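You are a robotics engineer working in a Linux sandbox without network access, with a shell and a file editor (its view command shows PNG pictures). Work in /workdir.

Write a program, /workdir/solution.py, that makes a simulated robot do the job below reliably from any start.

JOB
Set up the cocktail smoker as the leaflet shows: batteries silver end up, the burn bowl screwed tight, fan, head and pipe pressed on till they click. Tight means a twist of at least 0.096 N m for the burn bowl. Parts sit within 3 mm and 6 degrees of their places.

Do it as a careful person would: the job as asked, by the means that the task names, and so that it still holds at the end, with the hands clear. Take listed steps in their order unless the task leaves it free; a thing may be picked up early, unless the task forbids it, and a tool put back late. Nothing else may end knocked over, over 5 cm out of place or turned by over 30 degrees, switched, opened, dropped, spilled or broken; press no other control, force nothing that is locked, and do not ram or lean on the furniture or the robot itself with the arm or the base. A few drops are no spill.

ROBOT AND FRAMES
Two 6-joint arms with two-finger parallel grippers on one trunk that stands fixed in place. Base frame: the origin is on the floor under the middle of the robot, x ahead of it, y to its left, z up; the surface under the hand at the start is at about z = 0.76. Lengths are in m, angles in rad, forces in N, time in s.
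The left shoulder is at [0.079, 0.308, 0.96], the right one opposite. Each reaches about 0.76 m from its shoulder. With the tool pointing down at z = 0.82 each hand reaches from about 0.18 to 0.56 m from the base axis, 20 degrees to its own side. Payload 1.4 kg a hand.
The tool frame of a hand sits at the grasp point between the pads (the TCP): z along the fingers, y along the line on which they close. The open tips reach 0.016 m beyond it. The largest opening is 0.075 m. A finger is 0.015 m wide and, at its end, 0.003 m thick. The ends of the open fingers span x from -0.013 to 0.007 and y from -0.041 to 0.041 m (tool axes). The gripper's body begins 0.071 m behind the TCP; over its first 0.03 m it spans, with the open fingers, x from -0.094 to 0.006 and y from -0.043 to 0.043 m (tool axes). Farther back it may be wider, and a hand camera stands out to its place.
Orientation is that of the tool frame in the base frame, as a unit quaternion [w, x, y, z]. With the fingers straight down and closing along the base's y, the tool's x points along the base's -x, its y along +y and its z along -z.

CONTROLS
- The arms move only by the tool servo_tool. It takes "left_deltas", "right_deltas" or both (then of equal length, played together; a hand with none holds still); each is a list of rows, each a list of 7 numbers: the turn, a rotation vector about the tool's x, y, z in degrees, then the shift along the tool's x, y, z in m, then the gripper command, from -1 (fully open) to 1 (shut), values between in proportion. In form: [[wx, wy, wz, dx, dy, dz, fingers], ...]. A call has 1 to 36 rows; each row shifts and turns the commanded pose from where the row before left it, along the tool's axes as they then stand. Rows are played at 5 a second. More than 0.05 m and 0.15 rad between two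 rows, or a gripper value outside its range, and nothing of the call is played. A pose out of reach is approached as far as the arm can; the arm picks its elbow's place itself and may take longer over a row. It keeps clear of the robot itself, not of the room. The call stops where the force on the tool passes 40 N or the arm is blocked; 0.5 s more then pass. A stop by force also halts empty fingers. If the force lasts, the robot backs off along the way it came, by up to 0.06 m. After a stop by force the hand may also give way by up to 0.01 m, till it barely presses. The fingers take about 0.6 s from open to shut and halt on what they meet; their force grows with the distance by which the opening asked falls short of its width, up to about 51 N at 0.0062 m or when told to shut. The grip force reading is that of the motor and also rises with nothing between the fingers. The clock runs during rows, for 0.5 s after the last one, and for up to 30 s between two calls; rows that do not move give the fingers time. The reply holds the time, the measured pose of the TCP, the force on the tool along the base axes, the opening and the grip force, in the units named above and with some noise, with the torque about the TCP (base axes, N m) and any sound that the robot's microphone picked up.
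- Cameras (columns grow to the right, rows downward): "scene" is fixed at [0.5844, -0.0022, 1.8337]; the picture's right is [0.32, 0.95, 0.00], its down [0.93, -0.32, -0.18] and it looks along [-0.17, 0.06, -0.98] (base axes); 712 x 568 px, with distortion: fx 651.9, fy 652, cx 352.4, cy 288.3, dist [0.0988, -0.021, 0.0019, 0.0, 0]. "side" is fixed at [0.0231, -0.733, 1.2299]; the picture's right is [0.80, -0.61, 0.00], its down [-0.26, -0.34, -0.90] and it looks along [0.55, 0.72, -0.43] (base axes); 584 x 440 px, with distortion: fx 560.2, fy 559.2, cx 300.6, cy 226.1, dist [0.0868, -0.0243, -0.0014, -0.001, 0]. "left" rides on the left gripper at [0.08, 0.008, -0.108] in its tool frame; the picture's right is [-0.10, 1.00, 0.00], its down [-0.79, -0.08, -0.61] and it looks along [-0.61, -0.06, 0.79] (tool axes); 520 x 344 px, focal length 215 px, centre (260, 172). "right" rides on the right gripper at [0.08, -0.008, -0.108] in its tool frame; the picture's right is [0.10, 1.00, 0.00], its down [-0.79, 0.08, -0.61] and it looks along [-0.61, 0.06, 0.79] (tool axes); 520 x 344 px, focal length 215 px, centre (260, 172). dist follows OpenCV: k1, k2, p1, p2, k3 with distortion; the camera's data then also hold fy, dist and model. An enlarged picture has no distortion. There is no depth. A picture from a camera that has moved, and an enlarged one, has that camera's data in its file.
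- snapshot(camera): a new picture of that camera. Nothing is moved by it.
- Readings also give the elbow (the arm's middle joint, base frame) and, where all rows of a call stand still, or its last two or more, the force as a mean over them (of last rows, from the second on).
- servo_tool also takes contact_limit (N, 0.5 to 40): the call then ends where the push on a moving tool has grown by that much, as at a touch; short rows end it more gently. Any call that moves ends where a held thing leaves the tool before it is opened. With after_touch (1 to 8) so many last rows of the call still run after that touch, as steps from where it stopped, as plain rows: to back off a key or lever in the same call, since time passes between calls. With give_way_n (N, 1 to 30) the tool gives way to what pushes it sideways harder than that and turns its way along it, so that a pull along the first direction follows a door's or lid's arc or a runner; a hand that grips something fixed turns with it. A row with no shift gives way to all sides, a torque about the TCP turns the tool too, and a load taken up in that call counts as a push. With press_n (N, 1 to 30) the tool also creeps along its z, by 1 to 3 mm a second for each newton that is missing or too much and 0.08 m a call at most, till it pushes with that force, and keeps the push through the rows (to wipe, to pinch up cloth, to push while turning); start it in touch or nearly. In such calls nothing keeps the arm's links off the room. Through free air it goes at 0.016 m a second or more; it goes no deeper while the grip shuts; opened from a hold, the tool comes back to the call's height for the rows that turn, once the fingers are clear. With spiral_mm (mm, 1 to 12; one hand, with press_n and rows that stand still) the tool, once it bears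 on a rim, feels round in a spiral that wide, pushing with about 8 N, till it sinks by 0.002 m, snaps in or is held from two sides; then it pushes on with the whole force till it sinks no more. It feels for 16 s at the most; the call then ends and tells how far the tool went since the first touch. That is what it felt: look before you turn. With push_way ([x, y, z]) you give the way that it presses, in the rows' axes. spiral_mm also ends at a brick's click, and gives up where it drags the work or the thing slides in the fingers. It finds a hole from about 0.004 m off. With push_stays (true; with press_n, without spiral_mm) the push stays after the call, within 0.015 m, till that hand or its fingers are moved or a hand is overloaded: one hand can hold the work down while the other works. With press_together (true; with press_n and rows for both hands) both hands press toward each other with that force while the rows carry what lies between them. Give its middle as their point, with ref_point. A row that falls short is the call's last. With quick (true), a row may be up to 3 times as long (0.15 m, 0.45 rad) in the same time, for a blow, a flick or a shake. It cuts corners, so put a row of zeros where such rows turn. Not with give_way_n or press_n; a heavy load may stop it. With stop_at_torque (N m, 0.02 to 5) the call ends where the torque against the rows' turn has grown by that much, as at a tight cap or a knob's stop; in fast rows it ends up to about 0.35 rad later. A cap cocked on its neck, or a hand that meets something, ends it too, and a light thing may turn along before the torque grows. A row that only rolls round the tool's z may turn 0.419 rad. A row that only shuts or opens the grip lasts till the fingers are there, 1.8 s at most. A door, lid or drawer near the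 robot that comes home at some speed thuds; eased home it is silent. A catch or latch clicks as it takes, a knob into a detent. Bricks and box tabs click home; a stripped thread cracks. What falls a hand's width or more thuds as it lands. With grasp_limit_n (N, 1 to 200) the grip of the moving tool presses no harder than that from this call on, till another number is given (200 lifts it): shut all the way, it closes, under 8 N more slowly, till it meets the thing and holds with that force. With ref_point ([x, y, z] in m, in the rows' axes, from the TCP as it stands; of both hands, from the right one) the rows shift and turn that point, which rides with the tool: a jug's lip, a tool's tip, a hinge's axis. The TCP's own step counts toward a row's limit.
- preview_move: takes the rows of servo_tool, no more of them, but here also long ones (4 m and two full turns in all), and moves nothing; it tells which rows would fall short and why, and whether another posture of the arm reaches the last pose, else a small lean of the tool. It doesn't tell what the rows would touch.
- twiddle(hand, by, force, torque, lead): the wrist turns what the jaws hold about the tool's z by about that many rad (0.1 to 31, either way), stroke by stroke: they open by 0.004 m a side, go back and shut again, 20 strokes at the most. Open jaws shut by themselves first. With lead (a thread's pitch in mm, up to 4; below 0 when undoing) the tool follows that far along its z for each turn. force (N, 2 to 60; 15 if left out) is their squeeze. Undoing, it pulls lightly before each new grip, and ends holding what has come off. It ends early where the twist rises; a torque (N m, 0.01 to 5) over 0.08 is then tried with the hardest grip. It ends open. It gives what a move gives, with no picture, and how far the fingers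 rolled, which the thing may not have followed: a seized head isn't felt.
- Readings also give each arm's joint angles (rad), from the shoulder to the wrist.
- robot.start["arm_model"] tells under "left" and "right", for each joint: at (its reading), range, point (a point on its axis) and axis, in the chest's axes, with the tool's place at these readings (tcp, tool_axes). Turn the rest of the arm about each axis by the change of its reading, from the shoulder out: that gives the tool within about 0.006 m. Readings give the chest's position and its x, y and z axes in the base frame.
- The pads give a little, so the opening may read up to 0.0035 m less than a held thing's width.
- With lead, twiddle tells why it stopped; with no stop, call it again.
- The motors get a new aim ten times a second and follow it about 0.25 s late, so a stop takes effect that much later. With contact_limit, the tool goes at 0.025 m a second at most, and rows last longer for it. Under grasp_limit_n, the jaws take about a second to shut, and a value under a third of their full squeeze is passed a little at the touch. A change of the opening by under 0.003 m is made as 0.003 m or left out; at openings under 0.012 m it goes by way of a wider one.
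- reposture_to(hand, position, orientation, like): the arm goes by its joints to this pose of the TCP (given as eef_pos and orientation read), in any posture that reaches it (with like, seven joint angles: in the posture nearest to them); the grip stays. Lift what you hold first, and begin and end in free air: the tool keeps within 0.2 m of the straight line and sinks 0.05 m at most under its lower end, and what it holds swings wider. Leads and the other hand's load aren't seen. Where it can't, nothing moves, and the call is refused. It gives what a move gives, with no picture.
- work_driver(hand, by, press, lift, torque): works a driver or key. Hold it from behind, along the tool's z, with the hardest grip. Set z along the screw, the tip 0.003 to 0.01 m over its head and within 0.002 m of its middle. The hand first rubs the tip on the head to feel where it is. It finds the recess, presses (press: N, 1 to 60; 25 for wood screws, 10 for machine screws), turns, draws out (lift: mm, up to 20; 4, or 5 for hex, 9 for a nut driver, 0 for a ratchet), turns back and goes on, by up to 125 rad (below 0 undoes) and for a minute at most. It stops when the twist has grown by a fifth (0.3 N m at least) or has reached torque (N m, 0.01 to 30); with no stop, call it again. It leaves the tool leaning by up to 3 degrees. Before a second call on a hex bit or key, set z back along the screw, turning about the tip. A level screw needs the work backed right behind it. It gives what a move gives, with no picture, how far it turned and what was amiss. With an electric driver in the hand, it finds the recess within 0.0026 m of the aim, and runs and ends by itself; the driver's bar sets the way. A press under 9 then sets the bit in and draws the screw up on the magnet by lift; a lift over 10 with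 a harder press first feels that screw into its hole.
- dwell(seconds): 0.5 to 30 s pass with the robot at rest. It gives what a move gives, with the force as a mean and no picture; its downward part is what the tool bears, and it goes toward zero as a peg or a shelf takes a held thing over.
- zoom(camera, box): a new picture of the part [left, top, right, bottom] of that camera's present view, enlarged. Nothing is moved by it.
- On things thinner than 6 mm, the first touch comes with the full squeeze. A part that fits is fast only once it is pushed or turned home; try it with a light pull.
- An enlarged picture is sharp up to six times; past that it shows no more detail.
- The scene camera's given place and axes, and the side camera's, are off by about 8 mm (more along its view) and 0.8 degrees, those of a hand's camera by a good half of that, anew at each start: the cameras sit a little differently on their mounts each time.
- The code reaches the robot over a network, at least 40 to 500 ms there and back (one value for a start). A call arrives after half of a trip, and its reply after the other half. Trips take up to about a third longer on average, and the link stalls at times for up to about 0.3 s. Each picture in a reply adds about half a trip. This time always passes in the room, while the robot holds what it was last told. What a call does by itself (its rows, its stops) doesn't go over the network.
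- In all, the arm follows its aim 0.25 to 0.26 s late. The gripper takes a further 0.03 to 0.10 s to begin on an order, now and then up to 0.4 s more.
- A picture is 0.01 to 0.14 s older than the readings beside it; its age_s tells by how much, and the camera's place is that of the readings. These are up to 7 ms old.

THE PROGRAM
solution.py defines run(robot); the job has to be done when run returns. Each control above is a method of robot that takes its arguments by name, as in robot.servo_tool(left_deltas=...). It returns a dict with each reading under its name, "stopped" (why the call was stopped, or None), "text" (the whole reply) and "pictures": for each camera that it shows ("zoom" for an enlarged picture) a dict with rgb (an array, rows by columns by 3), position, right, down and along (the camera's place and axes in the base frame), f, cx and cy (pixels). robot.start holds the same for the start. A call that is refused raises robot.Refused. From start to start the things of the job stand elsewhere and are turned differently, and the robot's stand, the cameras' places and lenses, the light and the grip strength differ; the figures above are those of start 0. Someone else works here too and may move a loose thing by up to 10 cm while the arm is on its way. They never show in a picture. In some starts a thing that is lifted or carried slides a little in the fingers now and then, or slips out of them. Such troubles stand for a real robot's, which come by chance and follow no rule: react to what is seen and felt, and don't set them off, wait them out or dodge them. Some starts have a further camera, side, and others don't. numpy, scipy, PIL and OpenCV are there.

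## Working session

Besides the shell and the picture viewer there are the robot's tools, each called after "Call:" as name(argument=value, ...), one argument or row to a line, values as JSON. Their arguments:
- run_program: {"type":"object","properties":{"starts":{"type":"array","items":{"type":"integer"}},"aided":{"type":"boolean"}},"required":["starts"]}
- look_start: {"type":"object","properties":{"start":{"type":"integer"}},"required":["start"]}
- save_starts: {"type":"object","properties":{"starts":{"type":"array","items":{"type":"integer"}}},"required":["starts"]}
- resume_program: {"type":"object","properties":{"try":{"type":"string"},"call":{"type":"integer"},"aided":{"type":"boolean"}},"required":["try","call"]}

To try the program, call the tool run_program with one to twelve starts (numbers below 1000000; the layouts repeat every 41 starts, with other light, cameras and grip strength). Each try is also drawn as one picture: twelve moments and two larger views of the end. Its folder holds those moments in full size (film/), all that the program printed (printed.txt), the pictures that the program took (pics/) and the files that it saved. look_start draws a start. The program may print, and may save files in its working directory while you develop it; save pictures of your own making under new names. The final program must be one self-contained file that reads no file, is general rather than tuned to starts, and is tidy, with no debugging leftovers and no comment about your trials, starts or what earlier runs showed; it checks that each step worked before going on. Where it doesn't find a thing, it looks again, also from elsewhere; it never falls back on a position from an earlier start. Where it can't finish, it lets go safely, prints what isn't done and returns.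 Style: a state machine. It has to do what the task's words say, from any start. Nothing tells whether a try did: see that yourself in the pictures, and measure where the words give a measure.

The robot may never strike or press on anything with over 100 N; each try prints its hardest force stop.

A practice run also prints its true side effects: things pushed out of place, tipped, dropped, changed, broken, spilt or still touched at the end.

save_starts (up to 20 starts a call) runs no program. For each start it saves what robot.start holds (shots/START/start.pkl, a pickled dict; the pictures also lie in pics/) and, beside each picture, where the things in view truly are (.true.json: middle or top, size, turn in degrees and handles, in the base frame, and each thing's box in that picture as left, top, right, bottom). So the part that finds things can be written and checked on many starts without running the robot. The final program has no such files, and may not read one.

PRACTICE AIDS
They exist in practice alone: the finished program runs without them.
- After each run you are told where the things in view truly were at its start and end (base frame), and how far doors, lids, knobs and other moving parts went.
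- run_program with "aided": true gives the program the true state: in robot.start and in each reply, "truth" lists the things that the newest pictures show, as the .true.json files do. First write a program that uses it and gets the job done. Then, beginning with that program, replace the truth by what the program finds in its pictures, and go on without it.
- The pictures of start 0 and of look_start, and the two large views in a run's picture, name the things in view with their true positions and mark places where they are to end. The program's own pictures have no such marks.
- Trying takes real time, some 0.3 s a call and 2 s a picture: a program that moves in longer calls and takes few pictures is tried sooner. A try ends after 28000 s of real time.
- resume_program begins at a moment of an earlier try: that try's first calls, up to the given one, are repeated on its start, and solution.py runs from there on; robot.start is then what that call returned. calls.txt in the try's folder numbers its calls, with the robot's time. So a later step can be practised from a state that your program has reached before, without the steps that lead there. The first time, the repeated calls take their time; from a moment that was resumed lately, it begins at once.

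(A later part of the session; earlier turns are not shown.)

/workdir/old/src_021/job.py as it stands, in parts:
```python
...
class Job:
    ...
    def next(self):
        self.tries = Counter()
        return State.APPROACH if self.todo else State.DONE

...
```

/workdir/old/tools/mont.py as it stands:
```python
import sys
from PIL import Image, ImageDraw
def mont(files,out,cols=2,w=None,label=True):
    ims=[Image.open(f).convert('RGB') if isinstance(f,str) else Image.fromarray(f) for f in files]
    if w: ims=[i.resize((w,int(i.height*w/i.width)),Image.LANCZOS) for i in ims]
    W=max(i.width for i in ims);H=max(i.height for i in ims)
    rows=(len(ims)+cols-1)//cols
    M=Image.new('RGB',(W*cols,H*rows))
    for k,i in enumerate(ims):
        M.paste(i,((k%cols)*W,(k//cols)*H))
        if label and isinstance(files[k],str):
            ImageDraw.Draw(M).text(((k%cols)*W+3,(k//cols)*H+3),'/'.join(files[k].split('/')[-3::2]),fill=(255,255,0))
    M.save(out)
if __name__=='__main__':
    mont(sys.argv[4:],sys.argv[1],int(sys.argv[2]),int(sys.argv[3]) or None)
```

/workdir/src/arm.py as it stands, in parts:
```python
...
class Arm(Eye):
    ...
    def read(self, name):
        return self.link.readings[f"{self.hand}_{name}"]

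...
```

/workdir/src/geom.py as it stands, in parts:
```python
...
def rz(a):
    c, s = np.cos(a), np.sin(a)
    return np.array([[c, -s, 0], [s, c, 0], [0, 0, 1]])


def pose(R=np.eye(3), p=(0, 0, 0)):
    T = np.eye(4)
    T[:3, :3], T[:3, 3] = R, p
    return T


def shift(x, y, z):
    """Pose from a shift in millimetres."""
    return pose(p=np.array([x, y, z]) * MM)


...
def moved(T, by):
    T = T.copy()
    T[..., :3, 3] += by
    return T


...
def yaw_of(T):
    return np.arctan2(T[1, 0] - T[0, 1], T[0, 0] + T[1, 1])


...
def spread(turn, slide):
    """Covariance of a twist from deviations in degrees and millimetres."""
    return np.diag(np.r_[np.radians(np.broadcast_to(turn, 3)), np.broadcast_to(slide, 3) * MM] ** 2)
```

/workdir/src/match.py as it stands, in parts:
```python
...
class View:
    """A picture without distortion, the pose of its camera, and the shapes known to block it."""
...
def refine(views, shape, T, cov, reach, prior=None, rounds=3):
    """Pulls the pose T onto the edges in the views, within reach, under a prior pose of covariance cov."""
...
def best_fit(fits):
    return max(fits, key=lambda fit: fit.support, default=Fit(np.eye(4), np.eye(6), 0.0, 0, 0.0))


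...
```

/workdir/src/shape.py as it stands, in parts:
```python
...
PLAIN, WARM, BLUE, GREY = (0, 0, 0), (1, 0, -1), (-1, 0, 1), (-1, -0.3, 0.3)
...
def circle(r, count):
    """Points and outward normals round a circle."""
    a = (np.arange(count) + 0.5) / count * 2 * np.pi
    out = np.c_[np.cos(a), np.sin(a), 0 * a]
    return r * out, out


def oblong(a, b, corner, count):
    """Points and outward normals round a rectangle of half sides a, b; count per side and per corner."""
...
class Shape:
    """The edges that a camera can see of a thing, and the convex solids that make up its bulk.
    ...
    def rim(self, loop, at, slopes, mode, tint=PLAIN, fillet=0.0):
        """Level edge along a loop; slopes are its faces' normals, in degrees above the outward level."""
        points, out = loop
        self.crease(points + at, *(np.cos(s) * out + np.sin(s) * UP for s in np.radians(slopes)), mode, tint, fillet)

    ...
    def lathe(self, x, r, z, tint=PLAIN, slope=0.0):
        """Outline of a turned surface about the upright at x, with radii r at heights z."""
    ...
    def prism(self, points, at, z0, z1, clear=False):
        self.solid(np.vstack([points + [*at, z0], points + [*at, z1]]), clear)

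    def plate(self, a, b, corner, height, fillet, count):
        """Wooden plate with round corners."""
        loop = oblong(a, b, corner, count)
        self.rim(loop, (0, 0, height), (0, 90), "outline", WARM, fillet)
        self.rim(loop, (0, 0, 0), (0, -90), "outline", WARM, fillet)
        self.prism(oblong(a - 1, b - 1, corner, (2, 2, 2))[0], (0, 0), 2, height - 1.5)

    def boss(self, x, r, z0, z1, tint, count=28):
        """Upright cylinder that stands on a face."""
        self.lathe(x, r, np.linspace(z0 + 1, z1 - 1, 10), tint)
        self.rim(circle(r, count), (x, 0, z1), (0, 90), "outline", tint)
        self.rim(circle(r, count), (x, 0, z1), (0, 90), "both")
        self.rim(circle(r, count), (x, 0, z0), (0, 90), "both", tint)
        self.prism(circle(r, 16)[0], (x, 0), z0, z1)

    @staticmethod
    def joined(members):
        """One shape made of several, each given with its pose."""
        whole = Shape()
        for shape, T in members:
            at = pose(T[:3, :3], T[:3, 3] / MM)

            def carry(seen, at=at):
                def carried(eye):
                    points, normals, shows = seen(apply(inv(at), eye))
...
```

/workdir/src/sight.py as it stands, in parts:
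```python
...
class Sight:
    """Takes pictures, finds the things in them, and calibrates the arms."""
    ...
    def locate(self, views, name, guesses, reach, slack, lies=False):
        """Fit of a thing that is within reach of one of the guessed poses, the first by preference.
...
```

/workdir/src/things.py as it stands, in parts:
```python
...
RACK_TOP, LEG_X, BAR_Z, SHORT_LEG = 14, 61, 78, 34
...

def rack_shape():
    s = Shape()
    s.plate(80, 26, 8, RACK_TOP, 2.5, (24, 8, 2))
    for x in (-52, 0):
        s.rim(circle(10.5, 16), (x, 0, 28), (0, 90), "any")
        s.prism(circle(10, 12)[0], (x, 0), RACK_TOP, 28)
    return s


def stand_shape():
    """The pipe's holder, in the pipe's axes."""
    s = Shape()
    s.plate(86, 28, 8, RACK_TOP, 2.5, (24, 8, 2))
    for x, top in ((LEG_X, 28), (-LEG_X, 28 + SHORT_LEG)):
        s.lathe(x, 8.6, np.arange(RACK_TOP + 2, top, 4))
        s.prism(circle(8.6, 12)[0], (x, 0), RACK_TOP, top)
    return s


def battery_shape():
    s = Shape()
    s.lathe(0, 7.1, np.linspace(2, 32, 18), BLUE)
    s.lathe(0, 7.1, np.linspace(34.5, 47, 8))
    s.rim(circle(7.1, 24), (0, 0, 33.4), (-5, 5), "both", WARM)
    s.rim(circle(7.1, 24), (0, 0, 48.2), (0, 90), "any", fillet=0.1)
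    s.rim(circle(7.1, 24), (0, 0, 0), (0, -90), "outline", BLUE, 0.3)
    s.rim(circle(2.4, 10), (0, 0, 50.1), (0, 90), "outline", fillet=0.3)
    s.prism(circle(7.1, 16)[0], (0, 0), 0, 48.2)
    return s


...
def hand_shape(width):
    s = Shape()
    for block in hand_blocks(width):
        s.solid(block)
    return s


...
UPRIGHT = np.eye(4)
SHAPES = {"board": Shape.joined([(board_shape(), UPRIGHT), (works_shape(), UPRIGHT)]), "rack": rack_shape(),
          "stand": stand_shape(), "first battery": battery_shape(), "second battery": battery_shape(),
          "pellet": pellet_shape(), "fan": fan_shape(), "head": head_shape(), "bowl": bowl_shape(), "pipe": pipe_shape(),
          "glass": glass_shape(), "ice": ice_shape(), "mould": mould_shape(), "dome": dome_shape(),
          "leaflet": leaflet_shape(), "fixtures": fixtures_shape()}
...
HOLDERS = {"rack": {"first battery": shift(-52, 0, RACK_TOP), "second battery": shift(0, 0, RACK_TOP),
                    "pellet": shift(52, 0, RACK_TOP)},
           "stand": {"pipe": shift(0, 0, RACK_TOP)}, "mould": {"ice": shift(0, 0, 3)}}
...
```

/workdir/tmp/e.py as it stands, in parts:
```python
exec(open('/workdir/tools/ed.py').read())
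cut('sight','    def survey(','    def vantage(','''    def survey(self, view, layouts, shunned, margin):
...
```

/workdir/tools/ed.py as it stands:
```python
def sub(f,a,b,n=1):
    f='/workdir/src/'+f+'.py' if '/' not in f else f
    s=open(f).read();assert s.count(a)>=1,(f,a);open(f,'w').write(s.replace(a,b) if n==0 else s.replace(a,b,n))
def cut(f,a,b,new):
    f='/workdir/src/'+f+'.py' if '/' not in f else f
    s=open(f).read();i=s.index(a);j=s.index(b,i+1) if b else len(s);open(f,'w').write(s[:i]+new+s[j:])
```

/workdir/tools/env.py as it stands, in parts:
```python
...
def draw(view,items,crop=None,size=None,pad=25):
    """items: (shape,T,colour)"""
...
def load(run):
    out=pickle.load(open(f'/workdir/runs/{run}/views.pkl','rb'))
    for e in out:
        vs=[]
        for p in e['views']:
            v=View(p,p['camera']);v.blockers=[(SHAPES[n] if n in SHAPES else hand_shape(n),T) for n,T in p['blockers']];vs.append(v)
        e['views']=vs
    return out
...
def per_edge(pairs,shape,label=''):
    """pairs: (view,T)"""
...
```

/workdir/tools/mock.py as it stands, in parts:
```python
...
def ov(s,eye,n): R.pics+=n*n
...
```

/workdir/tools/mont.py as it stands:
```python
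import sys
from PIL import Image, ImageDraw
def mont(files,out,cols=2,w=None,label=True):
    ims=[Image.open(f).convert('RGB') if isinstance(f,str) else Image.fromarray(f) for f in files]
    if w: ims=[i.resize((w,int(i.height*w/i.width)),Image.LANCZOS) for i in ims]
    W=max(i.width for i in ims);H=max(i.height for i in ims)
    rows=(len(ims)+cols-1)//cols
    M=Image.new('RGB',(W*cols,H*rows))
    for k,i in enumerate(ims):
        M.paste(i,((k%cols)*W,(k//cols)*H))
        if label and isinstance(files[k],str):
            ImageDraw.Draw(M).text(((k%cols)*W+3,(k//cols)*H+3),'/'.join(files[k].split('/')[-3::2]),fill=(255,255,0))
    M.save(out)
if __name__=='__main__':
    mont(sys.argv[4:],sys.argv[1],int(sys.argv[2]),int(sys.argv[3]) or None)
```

```bash
cd /workdir && cat > tmp/q4.py <<'E'
exec(open('/workdir/tools/env.py').read())
def pipes():
    out=[e for e in pickle.load(open('tmp/pipes.pkl','rb')) if e['fits'][0][1][2,2]>.9 and abs(e['fits'][0][1][2,3]-.77)<.01]
    for e in out:
        p=e['views'][0];v=View(p,p['camera']);v.blockers=[(SHAPES[n] if n in SHAPES else hand_shape(n),T) for n,T in p['blockers']];e['v']=v
        T=e['fits'][0][1];e['T']=(T if yaw_of(T)>0 else T@pose(rz(np.pi)))@shift(0,0,-RACK_TOP)
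    return out
def stand_shape():
    s = Shape()
    s.plate(86, 28, 8, RACK_TOP, 2.5, (24, 8, 2))
    for x, top in ((LEG_X, 28), (-LEG_X, 28 + SHORT_LEG)):
        s.lathe(x, 8.6, np.arange(RACK_TOP + 2, top, 2))
        s.rim(circle(8.6, 24), (x, 0, top), (0, 90), "any")
        s.rim(circle(6.5, 20), (x, 0, top), (180, 90), "any")
        s.rim(circle(8.6, 24), (x, 0, RACK_TOP), (0, 90), "both")
        s.prism(circle(8.6, 12)[0], (x, 0), RACK_TOP, top)
    return s
if __name__=='__main__':
    SHAPES['stand']=stand_shape()
    E=pipes();W=Shape.joined([(SHAPES['stand'],UPRIGHT),(SHAPES['pipe'],shift(0,0,RACK_TOP))])
    ims=[];pairs=[]
    for e in E:
        f=refine([e['v']],W,e['T'],spread((.7,.7,5),4),.003,rounds=4);pairs.append((e['v'],f.pose))
        ims.append(draw(e['v'],[(W,f.pose,(255,0,255))],[0],620)[::-1,::-1].copy())
    mont([ims[i] for i in (0,4,8,14,20,24)],'tmp/a.png',3)
    per_edge(pairs,W)
E
python tmp/q4.py
```

```text
 0 z 12.4..13.6 x -85..85 (1, 0, -1) n 921 sup 0.56 plain 0.63 off [0.01 0.34 1.31]
 1 z 0.7..2.3 x -85..86 (1, 0, -1) n 783 sup 0.68 plain 0.73 off [-0.17  0.07  0.31]
 2 z 16.0..26.0 x 53..70 (0, 0, 0) n 231 sup 0.51 plain 0.51 off [-0.09  0.51  1.08]
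 3 z 28.0..28.0 x 52..70 (0, 0, 0) n 357 sup 0.44 plain 0.44 off [-0.86 -0.04  0.75]
 4 z 28.0..28.0 x 55..67 (0, 0, 0) n 280 sup 0.39 plain 0.39 off [-0.66  0.16  1.04]
 5 z 14.0..14.0 x 52..70 (0, 0, 0) n 239 sup 0.67 plain 0.67 off [-0.3   0.06  0.44]
 6 z 16.0..60.0 x -68..-54 (0, 0, 0) n 1455 sup 0.49 plain 0.49 off [-0.25  0.17  0.71]
 7 z 62.0..62.0 x -70..-52 (0, 0, 0) n 571 sup 0.52 plain 0.52 off [-0.57  0.02  0.5 ]
 8 z 62.0..62.0 x -67..-55 (0, 0, 0) n 451 sup 0.57 plain 0.57 off [-0.28  0.14  0.62]
 9 z 14.0..14.0 x -70..-52 (0, 0, 0) n 345 sup 0.44 plain 0.44 off [-0.4   0.3   1.17]
 10 z 15.0..96.4 x -65..66 (1, 0, -1) n 4083 sup 0.74 plain 0.77 off [-0.26 -0.07  0.08]
```

View /workdir/tmp/a.png

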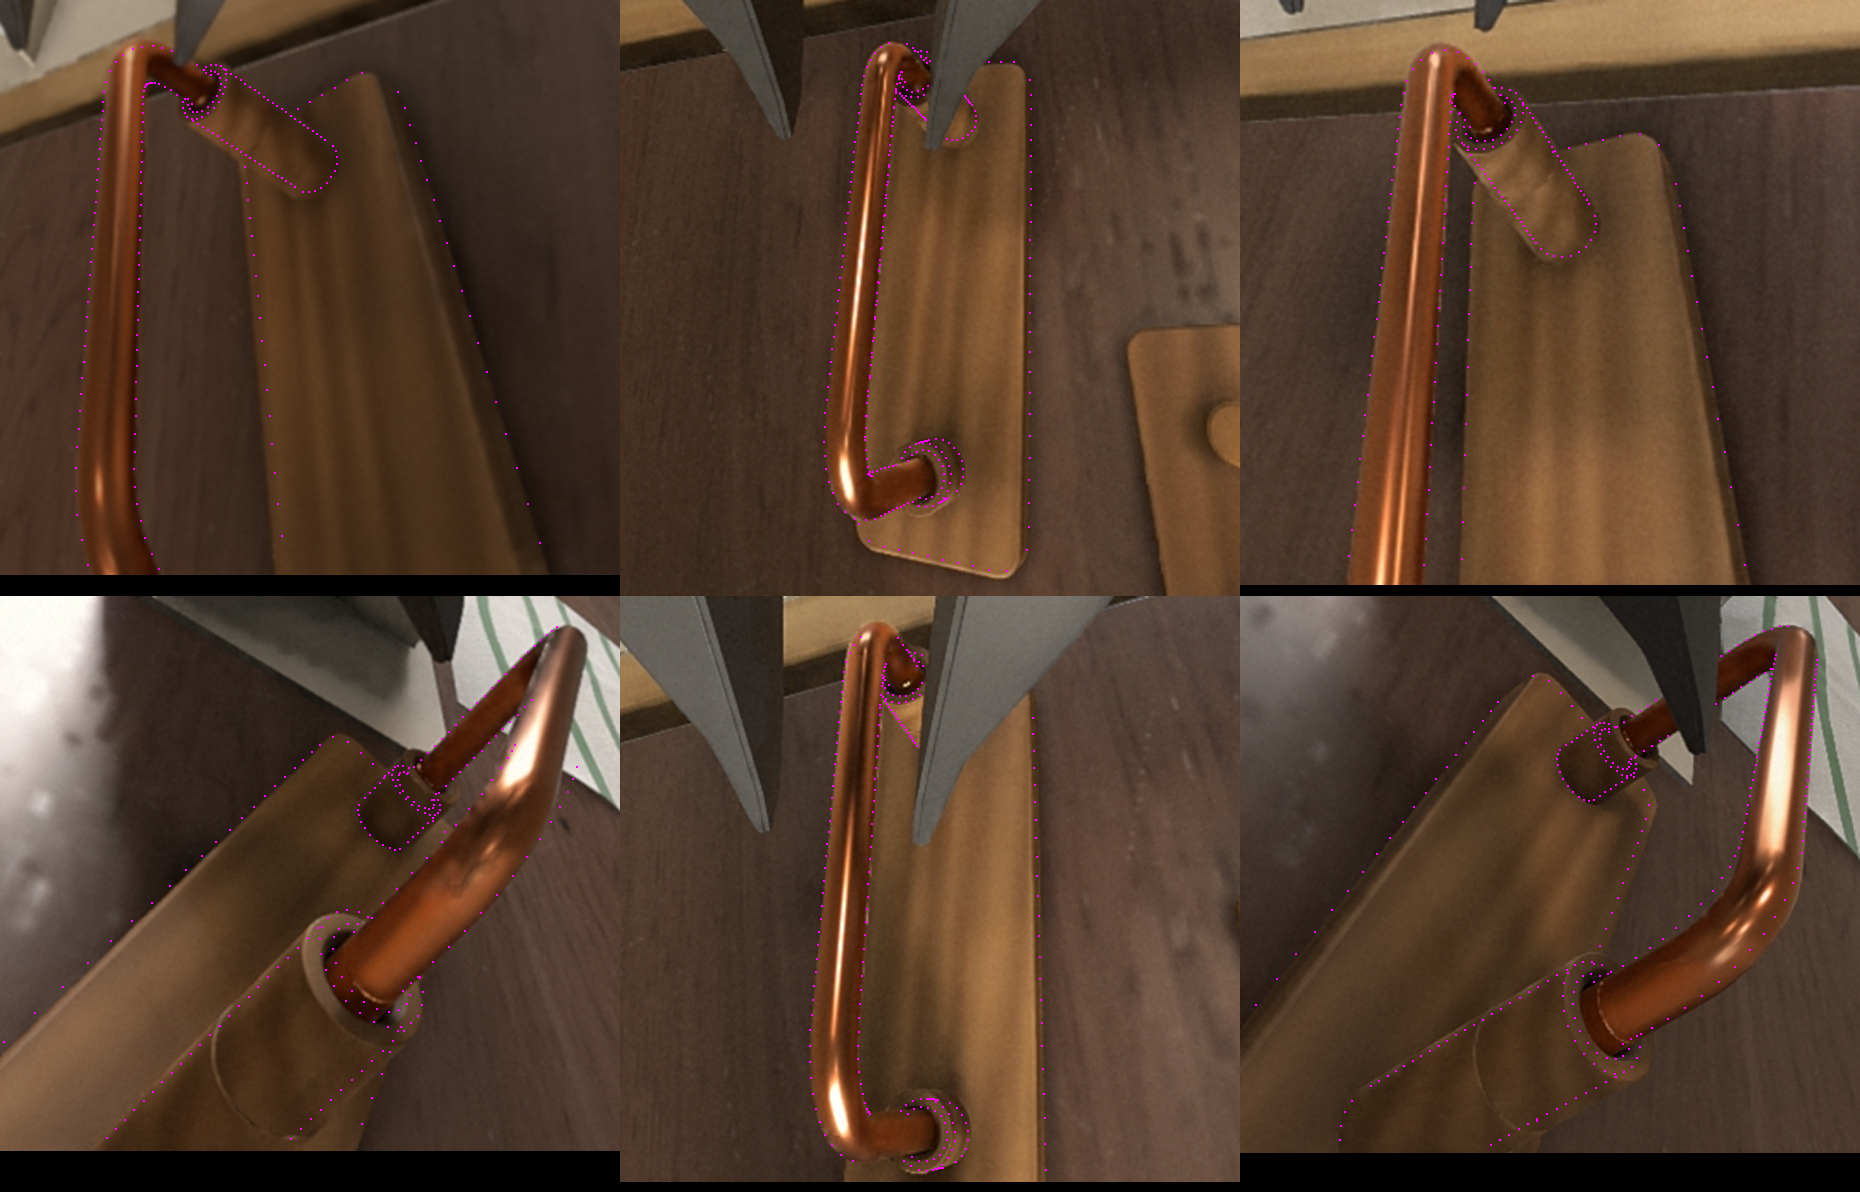

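```bash
cd /workdir && grep -h -A12 '"parts holder"\|smoke pipe' shots/0/pics/*scene*.true.json | tr -d ' \n' | cut -c1-1500; echo; cat > tmp/q5.py <<'E'
__name__='x';exec(open('tmp/q4.py').read())
def mk(a,b,h,r,ri,t1,t2,X,fil):
    s = Shape()
    s.plate(a, b, 8, h, fil, (24, 8, 2))
    for x, top in ((X, t1), (-X, t2)):
        s.lathe(x, r, np.linspace(h + 2, top-1, 8 if x>0 else 16))
        s.rim(circle(r, 24), (x, 0, top), (0, 90), "any")
        s.rim(circle(ri, 20), (x, 0, top), (180, 90), "any")
        s.rim(circle(r, 24), (x, 0, h), (0, 90), "both")
        s.prism(circle(r, 12)[0], (x, 0), h, top)
    return s
E=pipes()
for e in E: e['v'].blockers=[b for b in e['v'].blockers if b[0] is not SHAPES['stand'] and b[0] is not SHAPES['pipe']]+[(SHAPES['pipe'],e['T']@shift(0,0,14))]
def score(p,upd=False):
    s=mk(*p);out=[]
    for e in E:
        f=best_fit([refine([e['v']],s,e['T']@shift(*d),spread((1,1,3),4),.002,rounds=3) for d in ([(0,0,0)]+([(0,0,3),(0,3,3),(0,-3,3),(3,0,2),(-3,0,2)] if upd else []))]);out.append(f.support)
        if upd: e['T']=f.pose
    return np.mean(out)
p=np.array([86,28,11,8.8,6.6,28,62,61,2.5])
for it,st in enumerate((1.5,1,.5,.3)):
    best=score(p,True)
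    for i in range(len(p)):
        for sg in (1,-1):
            while 1:
                q=p.copy();q[i]+=sg*st*(.4 if i in(3,4) else 1);v=score(q)
                if v>best: best,p=v,q
                else: break
    print(best,p,flush=True)
per_edge([(e['v'],e['T']) for e in E],mk(*p));print([round(e['T'][2,3]*1e3) for e in E])
E
time python tmp/q5.py
```

```text
{"time_s":0.0,"things":[{"name":"battery","centre":[0.517,-0.176,0.799],"size":[0.014,0.014,0.05],"yaw":-90.0,"tilt":0,"foot_top_z":[0.774,0.824],"box":[220,391,234,401]},{"name":"battery","centre":[0.516,-0.228,0.799],"size":[0.014,0.014,0.05],"yaw":-90.0,"tilt":0,"foot_top_z":[0.774,0.824],"box":[186,403,202,412]},{"name":"oakpellet","centre":[0.516,-0.28,0.789],"size":[0.015,0.015,0.03],"yaw":-90.0,"tilt":0,"foot_top_z":[0.774,0.804],"box":[155,413,170,424]},{"name":"rocksglass","centre":[0.466,0.255,0.792],"size":[0.058,0.058,0.064],"yaw":-93.0,"tilt":0,"foot_top_z":[0.76,0.824],"box":[456,259,497,300]},{"name":"iceball","centre":[0.486,0.369,0.783],"size":[0.04,0.04,0.04],"yaw":-103.0,"tilt":0,"foot_top_z":[0.763,0.803],"box":[531,259,557,284]},{"name":"smokedome","centre":[0.651,0.307,0.825],"size":[0.11,0.11,0.13],"yaw":-105.0,"tilt":0,"foot_top_z":[0.76,0.89],"box":[507,343,593,418]},{"name":"fanwheel","centre":[0.439,-0.176,0.767],"size":[0.032,0.032,0.014],"yaw":-88.0,"tilt":0,"foot_top_z":[0.76,0.774],"box":[208,340,228,360]},{"name":"smokerhead","centre":[0.402,-0.26,0.782],"size":[0.076,0.054,0.045],"yaw":-96.0,"tilt":0,"foot_top_z":[0.76,0.805],"box":[131,322,188,367]},{"name":"burnbowl","centre":[0.377,-0.368,0.773],"size":[0.027,0.027,0.026],"yaw":-105.0,"tilt":0,"foot_top_z":[0.76,0.786],"box":[77,346,99,360]},{"name":"smokepipe","centre":[0.623,-0.338,0.815],"size":[0.132,0.01,0.083],"yaw":72.0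,"tilt":0,"foot_top_z":[0.774,0.857],"box":[85,495,187,511]},{"na

0.7318165199837788 [87.5 28.  12.5  9.4  6.6 32.5 60.5 61.   1. ]
0.7877369318623776 [86.5 28.  12.5  9.8  6.6 32.5 60.5 60.   1. ]
0.7978370360195063 [86.  28.  12.5  9.8  6.6 32.5 60.5 60.   1. ]
0.7995681545451147 [86.  28.  12.5  9.8  6.6 32.5 60.5 60.   1. ]
 0 z 11.9..12.3 x -86..86 (1, 0, -1) n 824 sup 0.89 plain 0.92 off [-0.17 -0.05  0.04]
 1 z 0.3..0.9 x -86..86 (1, 0, -1) n 776 sup 0.76 plain 0.78 off [-0.08  0.04  0.15]
 2 z 14.5..31.5 x 50..70 (0, 0, 0) n 291 sup 0.76 plain 0.76 off [-0.41 -0.01  0.14]
 3 z 32.5..32.5 x 50..70 (0, 0, 0) n 338 sup 0.78 plain 0.78 off [-0.16  0.    0.15]
 4 z 32.5..32.5 x 53..67 (0, 0, 0) n 231 sup 0.89 plain 0.89 off [-0.17 -0.04  0.08]
 5 z 12.5..12.5 x 50..70 (0, 0, 0) n 235 sup 0.77 plain 0.77 off [-0.39 -0.2  -0.07]
 6 z 14.5..59.5 x -67..-52 (0, 0, 0) n 998 sup 0.78 plain 0.78 off [-0.08  0.1   0.26]
 7 z 60.5..60.5 x -70..-50 (0, 0, 0) n 533 sup 0.80 plain 0.80 off [-0.23 -0.07  0.08]
 8 z 60.5..60.5 x -67..-53 (0, 0, 0) n 388 sup 0.84 plain 0.84 off [-0.23 -0.07  0.05]
 9 z 12.5..12.5 x -70..-50 (0, 0, 0) n 340 sup 0.73 plain 0.73 off [-0.3  -0.12  0.06]
[759, 758, 759, 760, 759, 759, 759, 760, 760, 760, 754, 756, 756, 762, 763, 758, 758, 760, 760, 761, 757, 760, 760, 760, 759, 759, 758, 757, 757, 759, 759, 759, 759, 759, 758, 759, 759, 758, 759]
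real	1m0.772s
user	1m0.912s
sys	0m0.056s
```

```bash
cd /workdir && cat > tmp/q6.py <<'E'
__name__='x';exec(open('tmp/q4.py').read())
import glob
def opt(E,mk,p,scale,steps=(1,.5,.25)):
    def score(p,upd=False):
        s=mk(*p);out=[]
        for e in E:
            f=best_fit([refine([e['v']],s,e['T']@shift(*d),spread((1,1,3),4),.002,rounds=3) for d in ([(0,0,0)]+([(0,0,3),(0,0,-2),(0,3,3),(0,-3,3),(3,0,2),(-3,0,2)] if upd else []))]);out.append(f.support)
            if upd: e['T']=f.pose
        return np.mean(out)
    p=np.array(p,float)
    for st in steps:
        best=score(p,True)
        for i in range(len(p)):
            for sg in (1,-1):
                while 1:
                    q=p.copy();q[i]+=sg*st*scale[i];v=score(q)
                    if v>best: best,p=v,q
                    else: break
        print(best,p,flush=True)
    per_edge([(e['v'],e['T']) for e in E],mk(*p));print([round(e['T'][2,3]*1e3) for e in E]);return p
def plate(s,a,b,c,f1,f2):
    loop = oblong(a, b, c, (24,8,2))
    s.rim(loop, (0, 0, 14), (0, 90), "outline", WARM, f1)
    s.rim(loop, (0, 0, 0), (0, -90), "outline", WARM, f2)
    s.prism(oblong(a - 1, b - 1, c, (2, 2, 2))[0], (0, 0), 2, 12.5)
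def mk(a,b,c,f1,f2,r,ri,t1,X):
    s = Shape();plate(s,a,b,c,f1,f2);h=14
    for x, top in ((X, t1), (-X, 62)):
        s.lathe(x, r, np.linspace(h + 2, top-1, 8 if x>0 else 16))
        s.rim(circle(r, 24), (x, 0, top), (0, 90), "any")
        s.rim(circle(ri, 20), (x, 0, top), (180, 90), "any")
        s.rim(circle(r, 24), (x, 0, h), (0, 90), "both")
        s.prism(circle(r, 12)[0], (x, 0), h, top)
    return s
def mk2(a,b,c,f1,f2,r,ri,top):
    s = Shape();plate(s,a,b,c,f1,f2);h=14
    for x in (-52,0):
        s.lathe(x, r, np.linspace(h + 2, top-1, 6))
        s.rim(circle(r, 24), (x, 0, top), (0, 90), "any")
        s.rim(circle(ri, 20), (x, 0, top), (180, 90), "any")
        s.rim(circle(r, 24), (x, 0, h), (0, 90), "both")
        s.prism(circle(r, 12)[0], (x, 0), h, top)
    return s
if sys.argv[1]=='stand':
    E=pipes()
    for e in E: e['v'].blockers=[b for b in e['v'].blockers if b[0] is not SHAPES['stand'] and b[0] is not SHAPES['pipe']]+[(SHAPES['pipe'],e['T']@shift(0,0,14))]
    opt(E,mk,[86,28,8,1,2,9.8,6.6,34,60.5],[1,.5,2,1,1,.3,.3,1,.5])
else:
    E=[]
    for d in sorted(glob.glob('runs/03[134]*')):
        for e in load(d[5:]):
            if e['tag'] in('first battery approach','second battery approach','pellet approach') and (not E or E[-1]['tag']!=e['tag']):
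                v=e['v']=e['views'][0];n,P=e['fits'][0]
                R=[T for s,T in v.blockers if s is SHAPES['rack']]
                if not R or '033_start13' in d: continue
                R=R[0];dx=P[:3,3]-(R@HOLDERS['rack'][n])[:3,3];e['T']=moved(R,dx)
                v.blockers=[(s,moved(T,dx) if s in [SHAPES[k] for k in HOLDERS['rack']] else T) for s,T in v.blockers if s is not SHAPES['rack']];E.append(e)
    p=opt(E,mk2,[80,26,8,1,2,11.5,8.5,28],[1,.5,2,1,1,.4,.4,1])
    mont([draw(e['v'],[(mk2(*p),e['T'],(255,0,255))],None,520)[::-1,::-1].copy() for e in E[:6]],'tmp/a.png',3)
E
(python tmp/q6.py stand > tmp/o1.txt &  python tmp/q6.py rack > tmp/o2.txt; wait); cat tmp/o1.txt tmp/o2.txt
```

```text
0.7978197471036744 [86.  28.   8.   1.   2.   9.8  6.6 34.  60. ]
0.8013154069676459 [86.   28.    8.    1.5   2.    9.8   6.75 34.   60.25]
0.8036946271813304 [86.   28.    8.    1.5   2.    9.8   6.75 34.   60.25]
 0 z 13.0..13.7 x -86..86 (1, 0, -1) n 823 sup 0.90 plain 0.91 off [-0.1   0.    0.12]
 1 z 0.6..1.9 x -85..86 (1, 0, -1) n 777 sup 0.77 plain 0.79 off [-0.07  0.03  0.14]
 2 z 16.0..33.0 x 51..70 (0, 0, 0) n 292 sup 0.75 plain 0.75 off [-0.43  0.01  0.19]
 3 z 34.0..34.0 x 51..70 (0, 0, 0) n 338 sup 0.78 plain 0.78 off [-0.14  0.04  0.21]
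 4 z 34.0..34.0 x 54..67 (0, 0, 0) n 234 sup 0.87 plain 0.87 off [-0.1   0.02  0.16]
 5 z 14.0..14.0 x 51..70 (0, 0, 0) n 232 sup 0.80 plain 0.80 off [-0.26 -0.09  0.01]
 6 z 16.0..61.0 x -68..-52 (0, 0, 0) n 1001 sup 0.77 plain 0.77 off [-0.08  0.11  0.28]
 7 z 62.0..62.0 x -70..-51 (0, 0, 0) n 544 sup 0.78 plain 0.78 off [-0.22 -0.05  0.1 ]
 8 z 62.0..62.0 x -67..-54 (0, 0, 0) n 397 sup 0.85 plain 0.85 off [-0.14 -0.    0.14]
 9 z 14.0..14.0 x -70..-51 (0, 0, 0) n 340 sup 0.75 plain 0.75 off [-0.14  0.    0.19]
[757, 757, 757, 757, 756, 757, 758, 758, 758, 758, 748, 754, 754, 760, 761, 756, 756, 759, 759, 758, 755, 758, 758, 758, 757, 757, 756, 755, 755, 757, 757, 757, 758, 757, 757, 757, 758, 757, 757]
0.7726837390149505 [80.  25.5  8.   2.   1.  11.5  8.5 28. ]
0.8016350403623197 [79.5 25.5  8.   2.   1.  11.7  8.7 27.5]
0.8232566191277061 [79.5  25.75  8.    1.5   1.25 11.8   8.8  27.5 ]
 0 z 13.0..13.7 x -79..79 (1, 0, -1) n 701 sup 0.62 plain 0.63 off [-0.42 -0.37 -0.13]
 1 z 0.4..1.1 x -79..79 (1, 0, -1) n 69 sup 0.80 plain 0.81 off [-0.08 -0.03  0.03]
 2 z 16.0..26.5 x -61..-42 (0, 0, 0) n 264 sup 0.79 plain 0.79 off [-0.19 -0.05  0.13]
 3 z 27.5..27.5 x -64..-40 (0, 0, 0) n 468 sup 0.81 plain 0.81 off [-0.2  -0.09  0.01]
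 4 z 27.5..27.5 x -61..-43 (0, 0, 0) n 370 sup 0.78 plain 0.78 off [-0.05  0.06  0.22]
 5 z 14.0..14.0 x -64..-40 (0, 0, 0) n 234 sup 0.72 plain 0.72 off [-0.06  0.04  0.14]
 6 z 16.0..26.5 x -10..11 (0, 0, 0) n 319 sup 0.77 plain 0.77 off [-0.16 -0.04  0.03]
 7 z 27.5..27.5 x -12..12 (0, 0, 0) n 563 sup 0.75 plain 0.75 off [-0.23 -0.13 -0.02]
 8 z 27.5..27.5 x -9..9 (0, 0, 0) n 450 sup 0.76 plain 0.76 off [-0.11  0.06  0.23]
 9 z 14.0..14.0 x -12..12 (0, 0, 0) n 283 sup 0.80 plain 0.80 off [-0.07 -0.01  0.06]
[762, 762, 760, 760, 760, 759, 759, 760, 759, 760, 760, 759, 760, 760, 759, 759, 759, 758, 760, 759, 758, 760, 760, 760, 759, 761, 759, 760, 760, 759, 759, 760, 760]
```

View /workdir/tmp/a.png

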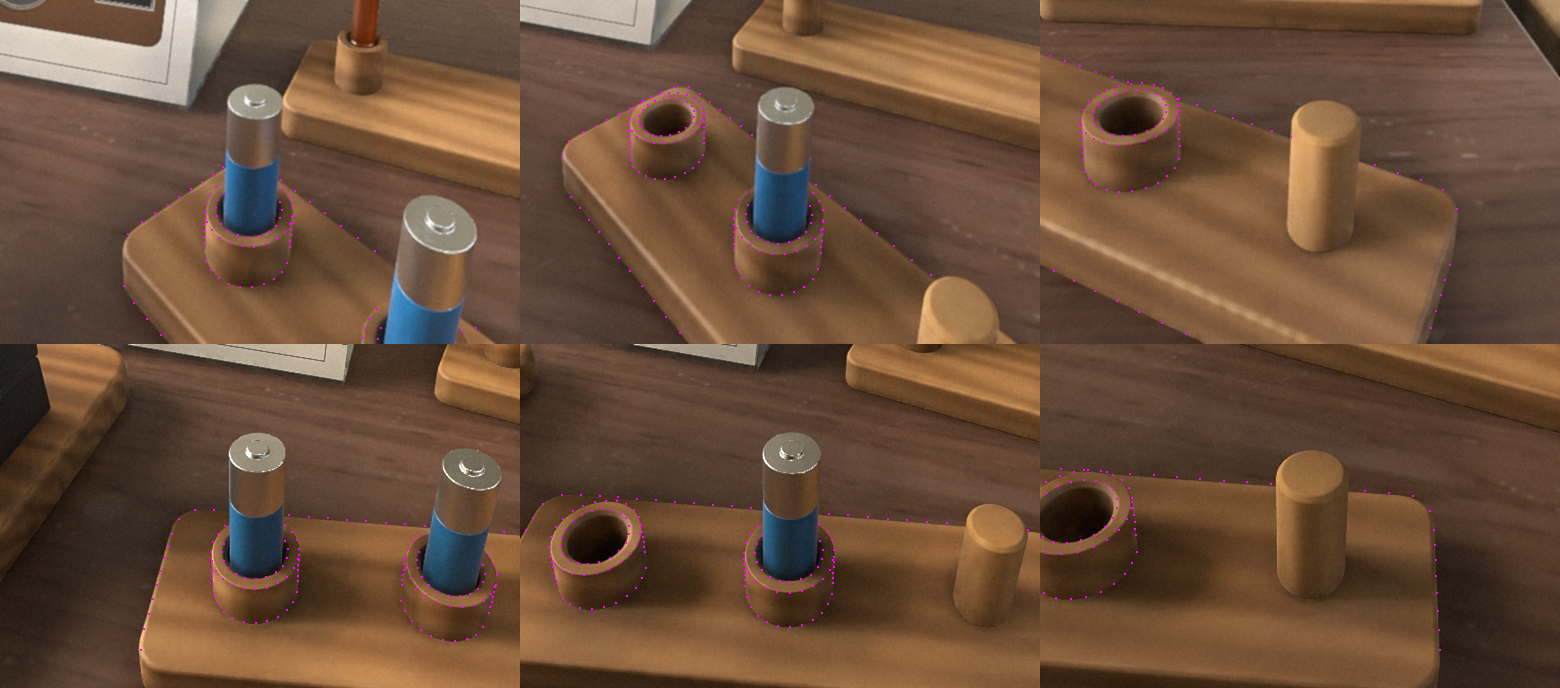

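```bash
cd /workdir && python - <<'E'
exec(open('tools/ed.py').read())
sub('shape','''    @staticmethod
    def joined''','''    def socket(self, x, r, z0, z1):
        """Wooden sleeve that stands on a plate."""
        self.lathe(x, r, np.arange(z0 + 2, z1, 2.5))
        self.rim(circle(r, 24), (x, 0, z1), (0, 90), "any")
        self.rim(circle(r - 3, 20), (x, 0, z1), (180, 90), "any")
        self.rim(circle(r, 24), (x, 0, z0), (0, 90), "both")
        self.prism(circle(r, 12)[0], (x, 0), z0, z1)

    @staticmethod
    def joined''')
cut('things','def rack_shape','def battery_shape','''def rack_shape():
    s = Shape()
    s.plate(79.3, 25.6, 8, RACK_TOP, 1.7, (24, 8, 2))
    s.socket(-52, 11.8, RACK_TOP, 27.6)
    s.socket(0, 11.8, RACK_TOP, 27.6)
    return s


def stand_shape():
    """The pipe's holder, in the pipe's axes."""
    s = Shape()
    s.plate(86, 28, 8, RACK_TOP, 1.7, (24, 8, 2))
    s.socket(60.3, 9.8, RACK_TOP, 34)
    s.socket(-60.3, 9.8, RACK_TOP, 62)
    return s


''')
E
sed -i '/^def stand_shape/,/^    return s/d' tmp/q4.py
cat > tmp/q7.py <<'E'
__name__='x';exec(open('tmp/q4.py').read())
for e in pipes():
    v=e['v'];T=[T for s,T in v.blockers if s is SHAPES['stand']][0];T=T if yaw_of(T)>0 else T@pose(rz(np.pi))
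    print(e['run'],*['%.2f'%Sight.locate(None,[v],'stand',[X],.02,.7,l).support for l in(False,True) for X in (T,T@pose(rz(np.pi)))],flush=True)
E
python tmp/q7.py; python - <<'E'
import pickle
o=pickle.load(open('/workdir/tmp/ov.pkl','rb'));print(type(o),len(o));x=o[0] if isinstance(o,list) else next(iter(o.items()));print(type(x),x.keys() if isinstance(x,dict) else [type(v) for v in x])
E
```

```text
022_start3 0.76 0.59 0.75 0.58
022_start3 0.82 0.62 0.82 0.46
023_start4 0.57 0.48 0.53 0.47
023_start4 0.70 0.38 0.69 0.38
025_start4 0.65 0.50 0.67 0.47
025_start4 0.64 0.36 0.60 0.36
025_start5 0.65 0.55 0.54 0.43
025_start5 0.54 0.36 0.62 0.36
026_start6 0.82 0.59 0.82 0.37
026_start6 0.84 0.60 0.84 0.60
026_start6 0.00 0.00 0.00 0.00
026_start7 0.81 0.60 0.81 0.38
026_start7 0.88 0.60 0.88 0.60
026_start8 0.80 0.51 0.79 0.51
026_start8 0.78 0.37 0.77 0.36
029_start9 0.84 0.63 0.85 0.63
029_start9 0.85 0.59 0.85 0.59
031_start10 0.83 0.69 0.83 0.68
031_start10 0.85 0.66 0.85 0.66
031_start11 0.63 0.52 0.65 0.54
031_start11 0.84 0.58 0.84 0.56
031_start5 0.77 0.58 0.77 0.58
031_start5 0.80 0.46 0.82 0.47
033_start12 0.83 0.53 0.83 0.54
033_start12 0.75 0.58 0.85 0.60
033_start14 0.75 0.58 0.76 0.56
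033_start14 0.82 0.60 0.82 0.60
033_start15 0.65 0.48 0.64 0.48
033_start15 0.76 0.53 0.76 0.53
034_start13 0.87 0.64 0.87 0.64
034_start13 0.86 0.60 0.86 0.60
034_start16 0.79 0.71 0.80 0.71
034_start16 0.82 0.56 0.81 0.66
034_start17 0.80 0.60 0.81 0.61
034_start17 0.78 0.55 0.78 0.54
034_start19 0.65 0.53 0.64 0.53
034_start19 0.83 0.62 0.83 0.62
034_start19 0.65 0.54 0.66 0.56
034_start19 0.81 0.52 0.81 0.53
<class 'dict'> 13
<class 'tuple'> [<class 'str'>, <class 'list'>]
```

```bash
cd /workdir && python - <<'E'
import pickle
o=pickle.load(open('/workdir/tmp/ov.pkl','rb'))
for k,v in o.items(): print(k,[e['tag'] for e in v][:5])
E
ls shots/0 shots/0/pics; ls runs/007_start0 runs/034_start18 | head -30; cat tools/mock.py
```

```text
022_start3 ['overview scene', 'first battery approach']
023_start4 ['overview scene', 'first battery approach']
026_start6 ['overview scene', 'first battery approach']
026_start7 ['overview scene', 'first battery approach']
026_start8 ['overview scene', 'first battery approach']
029_start9 ['overview scene', 'first battery approach']
031_start10 ['overview scene', 'first battery approach']
031_start11 ['overview scene', 'first battery approach']
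031_start5 ['overview scene', 'first battery approach']
033_start12 ['overview scene', 'first battery approach']
033_start13 ['overview scene', 'overview scene', 'overview right', 'first battery approach']
033_start14 ['overview scene', 'first battery approach']
033_start15 ['overview scene', 'first battery approach']
shots/0:
pics
start.pkl

shots/0/pics:
000_left.json
000_left.png
000_left.true.json
000_right.json
000_right.png
000_right.true.json
000_scene.json
000_scene.png
000_scene.true.json
000_side.json
000_side.png
000_side.true.json
runs/007_start0:
calls.txt
data.pkl
film.png
log.txt
printed.txt
solution.py

runs/034_start18:
calls.txt
ck_0.pkl
ck_102.pkl
ck_1055.pkl
ck_1057.pkl
ck_112.pkl
ck_1148.pkl
ck_138.pkl
ck_144.pkl
ck_153.pkl
ck_162.pkl
ck_193.pkl
ck_199.pkl
ck_208.pkl
ck_217.pkl
ck_245.pkl
ck_251.pkl
ck_260.pkl
ck_270.pkl
ck_298.pkl
ck_306.pkl
# kinematic mock for exercising the state logic: python tools/mock.py START [drop:name noclick ...]
import sys
ARGS=sys.argv[2:];K=int(sys.argv[1]);__name__='x'
exec(open('/workdir/tmp/t6.py').read())
TRUE=dict(mkjob(K).places);TRUE.setdefault('mould',TRUE['ice']@shift(0,0,-3));rng=np.random.default_rng(K)
class Mock:
    class Refused(Exception): pass
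    def __init__(s):
        s.start=pickle.load(open(f'/workdir/shots/{K}/start.pkl','rb'));s.r={k:v for k,v in s.start.items() if k!='pictures'};s.held={};s.cmd={};s.turn=0;s.drops=[a[5:] for a in ARGS if a.startswith('drop:')];s.pics=0
    def T(s,h):
        w,x,y,z=s.r[h+'_orientation'];return pose(Rotation.from_quat([x,y,z,w]).as_matrix(),s.r[h+'_eef_pos'])
    def servo_tool(s,left_deltas=None,right_deltas=None,**o):
        h='left' if left_deltas else 'right';rows=left_deltas or right_deltas;arm=J.arms[h]
        T=s.cmd.get(h,s.T(h))
        for r in rows:
            assert np.linalg.norm(r[3:6])<=.05 and np.linalg.norm(np.radians(r[:3]))<=.15
            T=T@pose(rot(np.radians(r[:3])),r[3:6])
        s.cmd[h]=T
        s.r=dict(s.r,stopped=None,text='');s.r['t']+=.2*len(rows)+.8
        if STATE in('press','poke') and len(rows)==6:
            if 'noclick' not in ARGS or STATE=='poke': s.r['text']='heard: snap' if J.part.clicks else ''
            return s.r
        T=fk(h,ik(h,T)-arm.way*FRICTION-arm.sag)
        x,y,z,w=Rotation.from_matrix(T[:3,:3]).as_quat();s.r[h+'_orientation']=[w,x,y,z];s.r[h+'_eef_pos']=T[:3,3]
        ask=(1-rows[-1][6])/2*75
        if h in s.held:
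            n,G=s.held[h];TRUE[n]=T@G
            if ask>0:
                del s.held[h]
                if STATE in('screw','tighten','release'): TRUE[n]=J.goal
                if n=='ice' and STATE=='release': TRUE[n]=TRUE[n]@shift(0,0,-38)
            elif STATE=='carry' and n.split()[0] in s.drops:
                s.drops.remove(n.split()[0]);del s.held[h];rests=TUMBLED.get(n,[UPRIGHT])
                while 1:
                    P=pose(rz(rng.uniform(0,7)),[rng.uniform(.38,.58),rng.uniform(.15,.4)*SIDE[h],TABLE])@rests[rng.integers(len(rests))]
                    if J.room.clearance(apply(P,SHAPES[n].points),[(SHAPES[m],B) for m,B in J.places.items()])>.005: break
                TRUE[n]=P;s.r['stopped']='the held thing left the tool';print('   dropped',P[:3,3],P[:3,2])
        elif ask==0 and J.todo and STATE!='poke' and STATE in('grasp','hand_over','screw','tighten'): s.held[h]=J.name,inv(T)@TRUE[J.name]
        s.r[h+'_grip_width']=(PARTS[s.held[h][0]].width-1 if h in s.held else ask)*MM
        if 'stop_at_torque' in o:
            s.turn+=1
            if s.turn>8: s.r['stopped']='the torque grew'
        if s.r['stopped']: del s.cmd[h]
        return s.r
def ov(s,eye,n): R.pics+=n*n
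Sight.overview=ov
class NoView: matte=lambda s:s
Sight.look=lambda s,*a:setattr(R,'pics',R.pics+1) or NoView()
Sight.survey=lambda s,view,layouts,sh,m:s.room.places.update({n:TRUE[n] for n in layouts[0]}) or .22
Sight.calibrate=lambda s,arm:True
Sight.board_for=lambda s,arm:TRUE['board']
Sight.views_of=lambda s,*a:setattr(R,'pics',R.pics+6)
Sight.locate=lambda s,views,name,g,reach,slack,lies=0:Fit(TRUE[name],None,float(gap(TRUE[name],g[0])[0]<reach+.02 and not('blind:'+name.split()[0] in ARGS and STATE=='align') and not('miss' in ARGS and STATE=='hand_over' and not J.visits[State.PUT_DOWN])),0,0)
_aim=Arm.aim
Arm.aim=lambda s,q,*a:_aim(s,q)
STATE=''
def wrap_state(n):
    f=getattr(Job,n)
    def g(j):
        global STATE
        STATE=n;r=f(j)
        if n=='approach': p=j.plan;print('\n%s t=%.0f'%(j.name,R.r['t']),p.arm and (p.arm.hand,'%.1f'%p.cost,ht(p.pick),ht(p.put)),p.taker and (ht(p.meeting@inv(j.places[j.name])@p.pick),ht(p.meeting@p.grip)),end=': ')
        if n=='carry': print(j.other.tool[:3,3],ht(j.other.tool),'%.0f'%(1e3*j.room.clearance(apply(j.other.tool,hand_skin(75)),[(hand_shape(75),j.arm.tool)])),end=' ')
        if n=='put_down': print(TRUE[j.name][:3,3],ht(j.arm.tool),end=' ')
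        if n!='choose': print(n,end=' ',flush=True)
        return r
    setattr(Job,n,g)
for st in State:
    if hasattr(Job,st.name.lower()): wrap_state(st.name.lower())
_route=Room.route
def route(s,arm,goal,margin):
    path=_route(s,arm,goal,margin);pts=hand_skin(round(arm.opening if not arm.load else arm.width))
    if arm.load: pts=np.vstack([pts,apply(arm.hold,SHAPES[arm.load].points)])
    b=list(s.bodies(arm).values());c=[s.clearance(apply(fk(arm.hand,q),pts),b) for q in path]
    if max(fk(arm.hand,q)[2,3] for q in path)>1.16: print('[high %.2f]'%max(fk(arm.hand,q)[2,3] for q in path),end=' ')
    if min(c)<.008: print('[tight %s %.0f at %d/%d %s]'%(arm.hand,min(c)*1e3,np.argmin(c),len(c),min(s.bodies(arm).items(),key=lambda kv:s.clearance(apply(fk(arm.hand,path[np.argmin(c)]),pts),[kv[1]]))[0]),[a.tool[:3,3] for a in s.arms.values()],end=' ')
    return path
Room.route=route
R=Mock();J=Job(R)
for a in ARGS:
    if a.startswith('from:'):
        J.places.update(TRUE);J.calibrated=True
        while J.name!=a[5:]: TRUE[J.name]=J.places[J.name]=J.goal@shift(0,0,-J.part.fall);J.untouched.discard(J.todo.pop(0))
t0=time.time();J.run();print(R.r['t'],R.pics,'cpu',time.time()-t0)
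```

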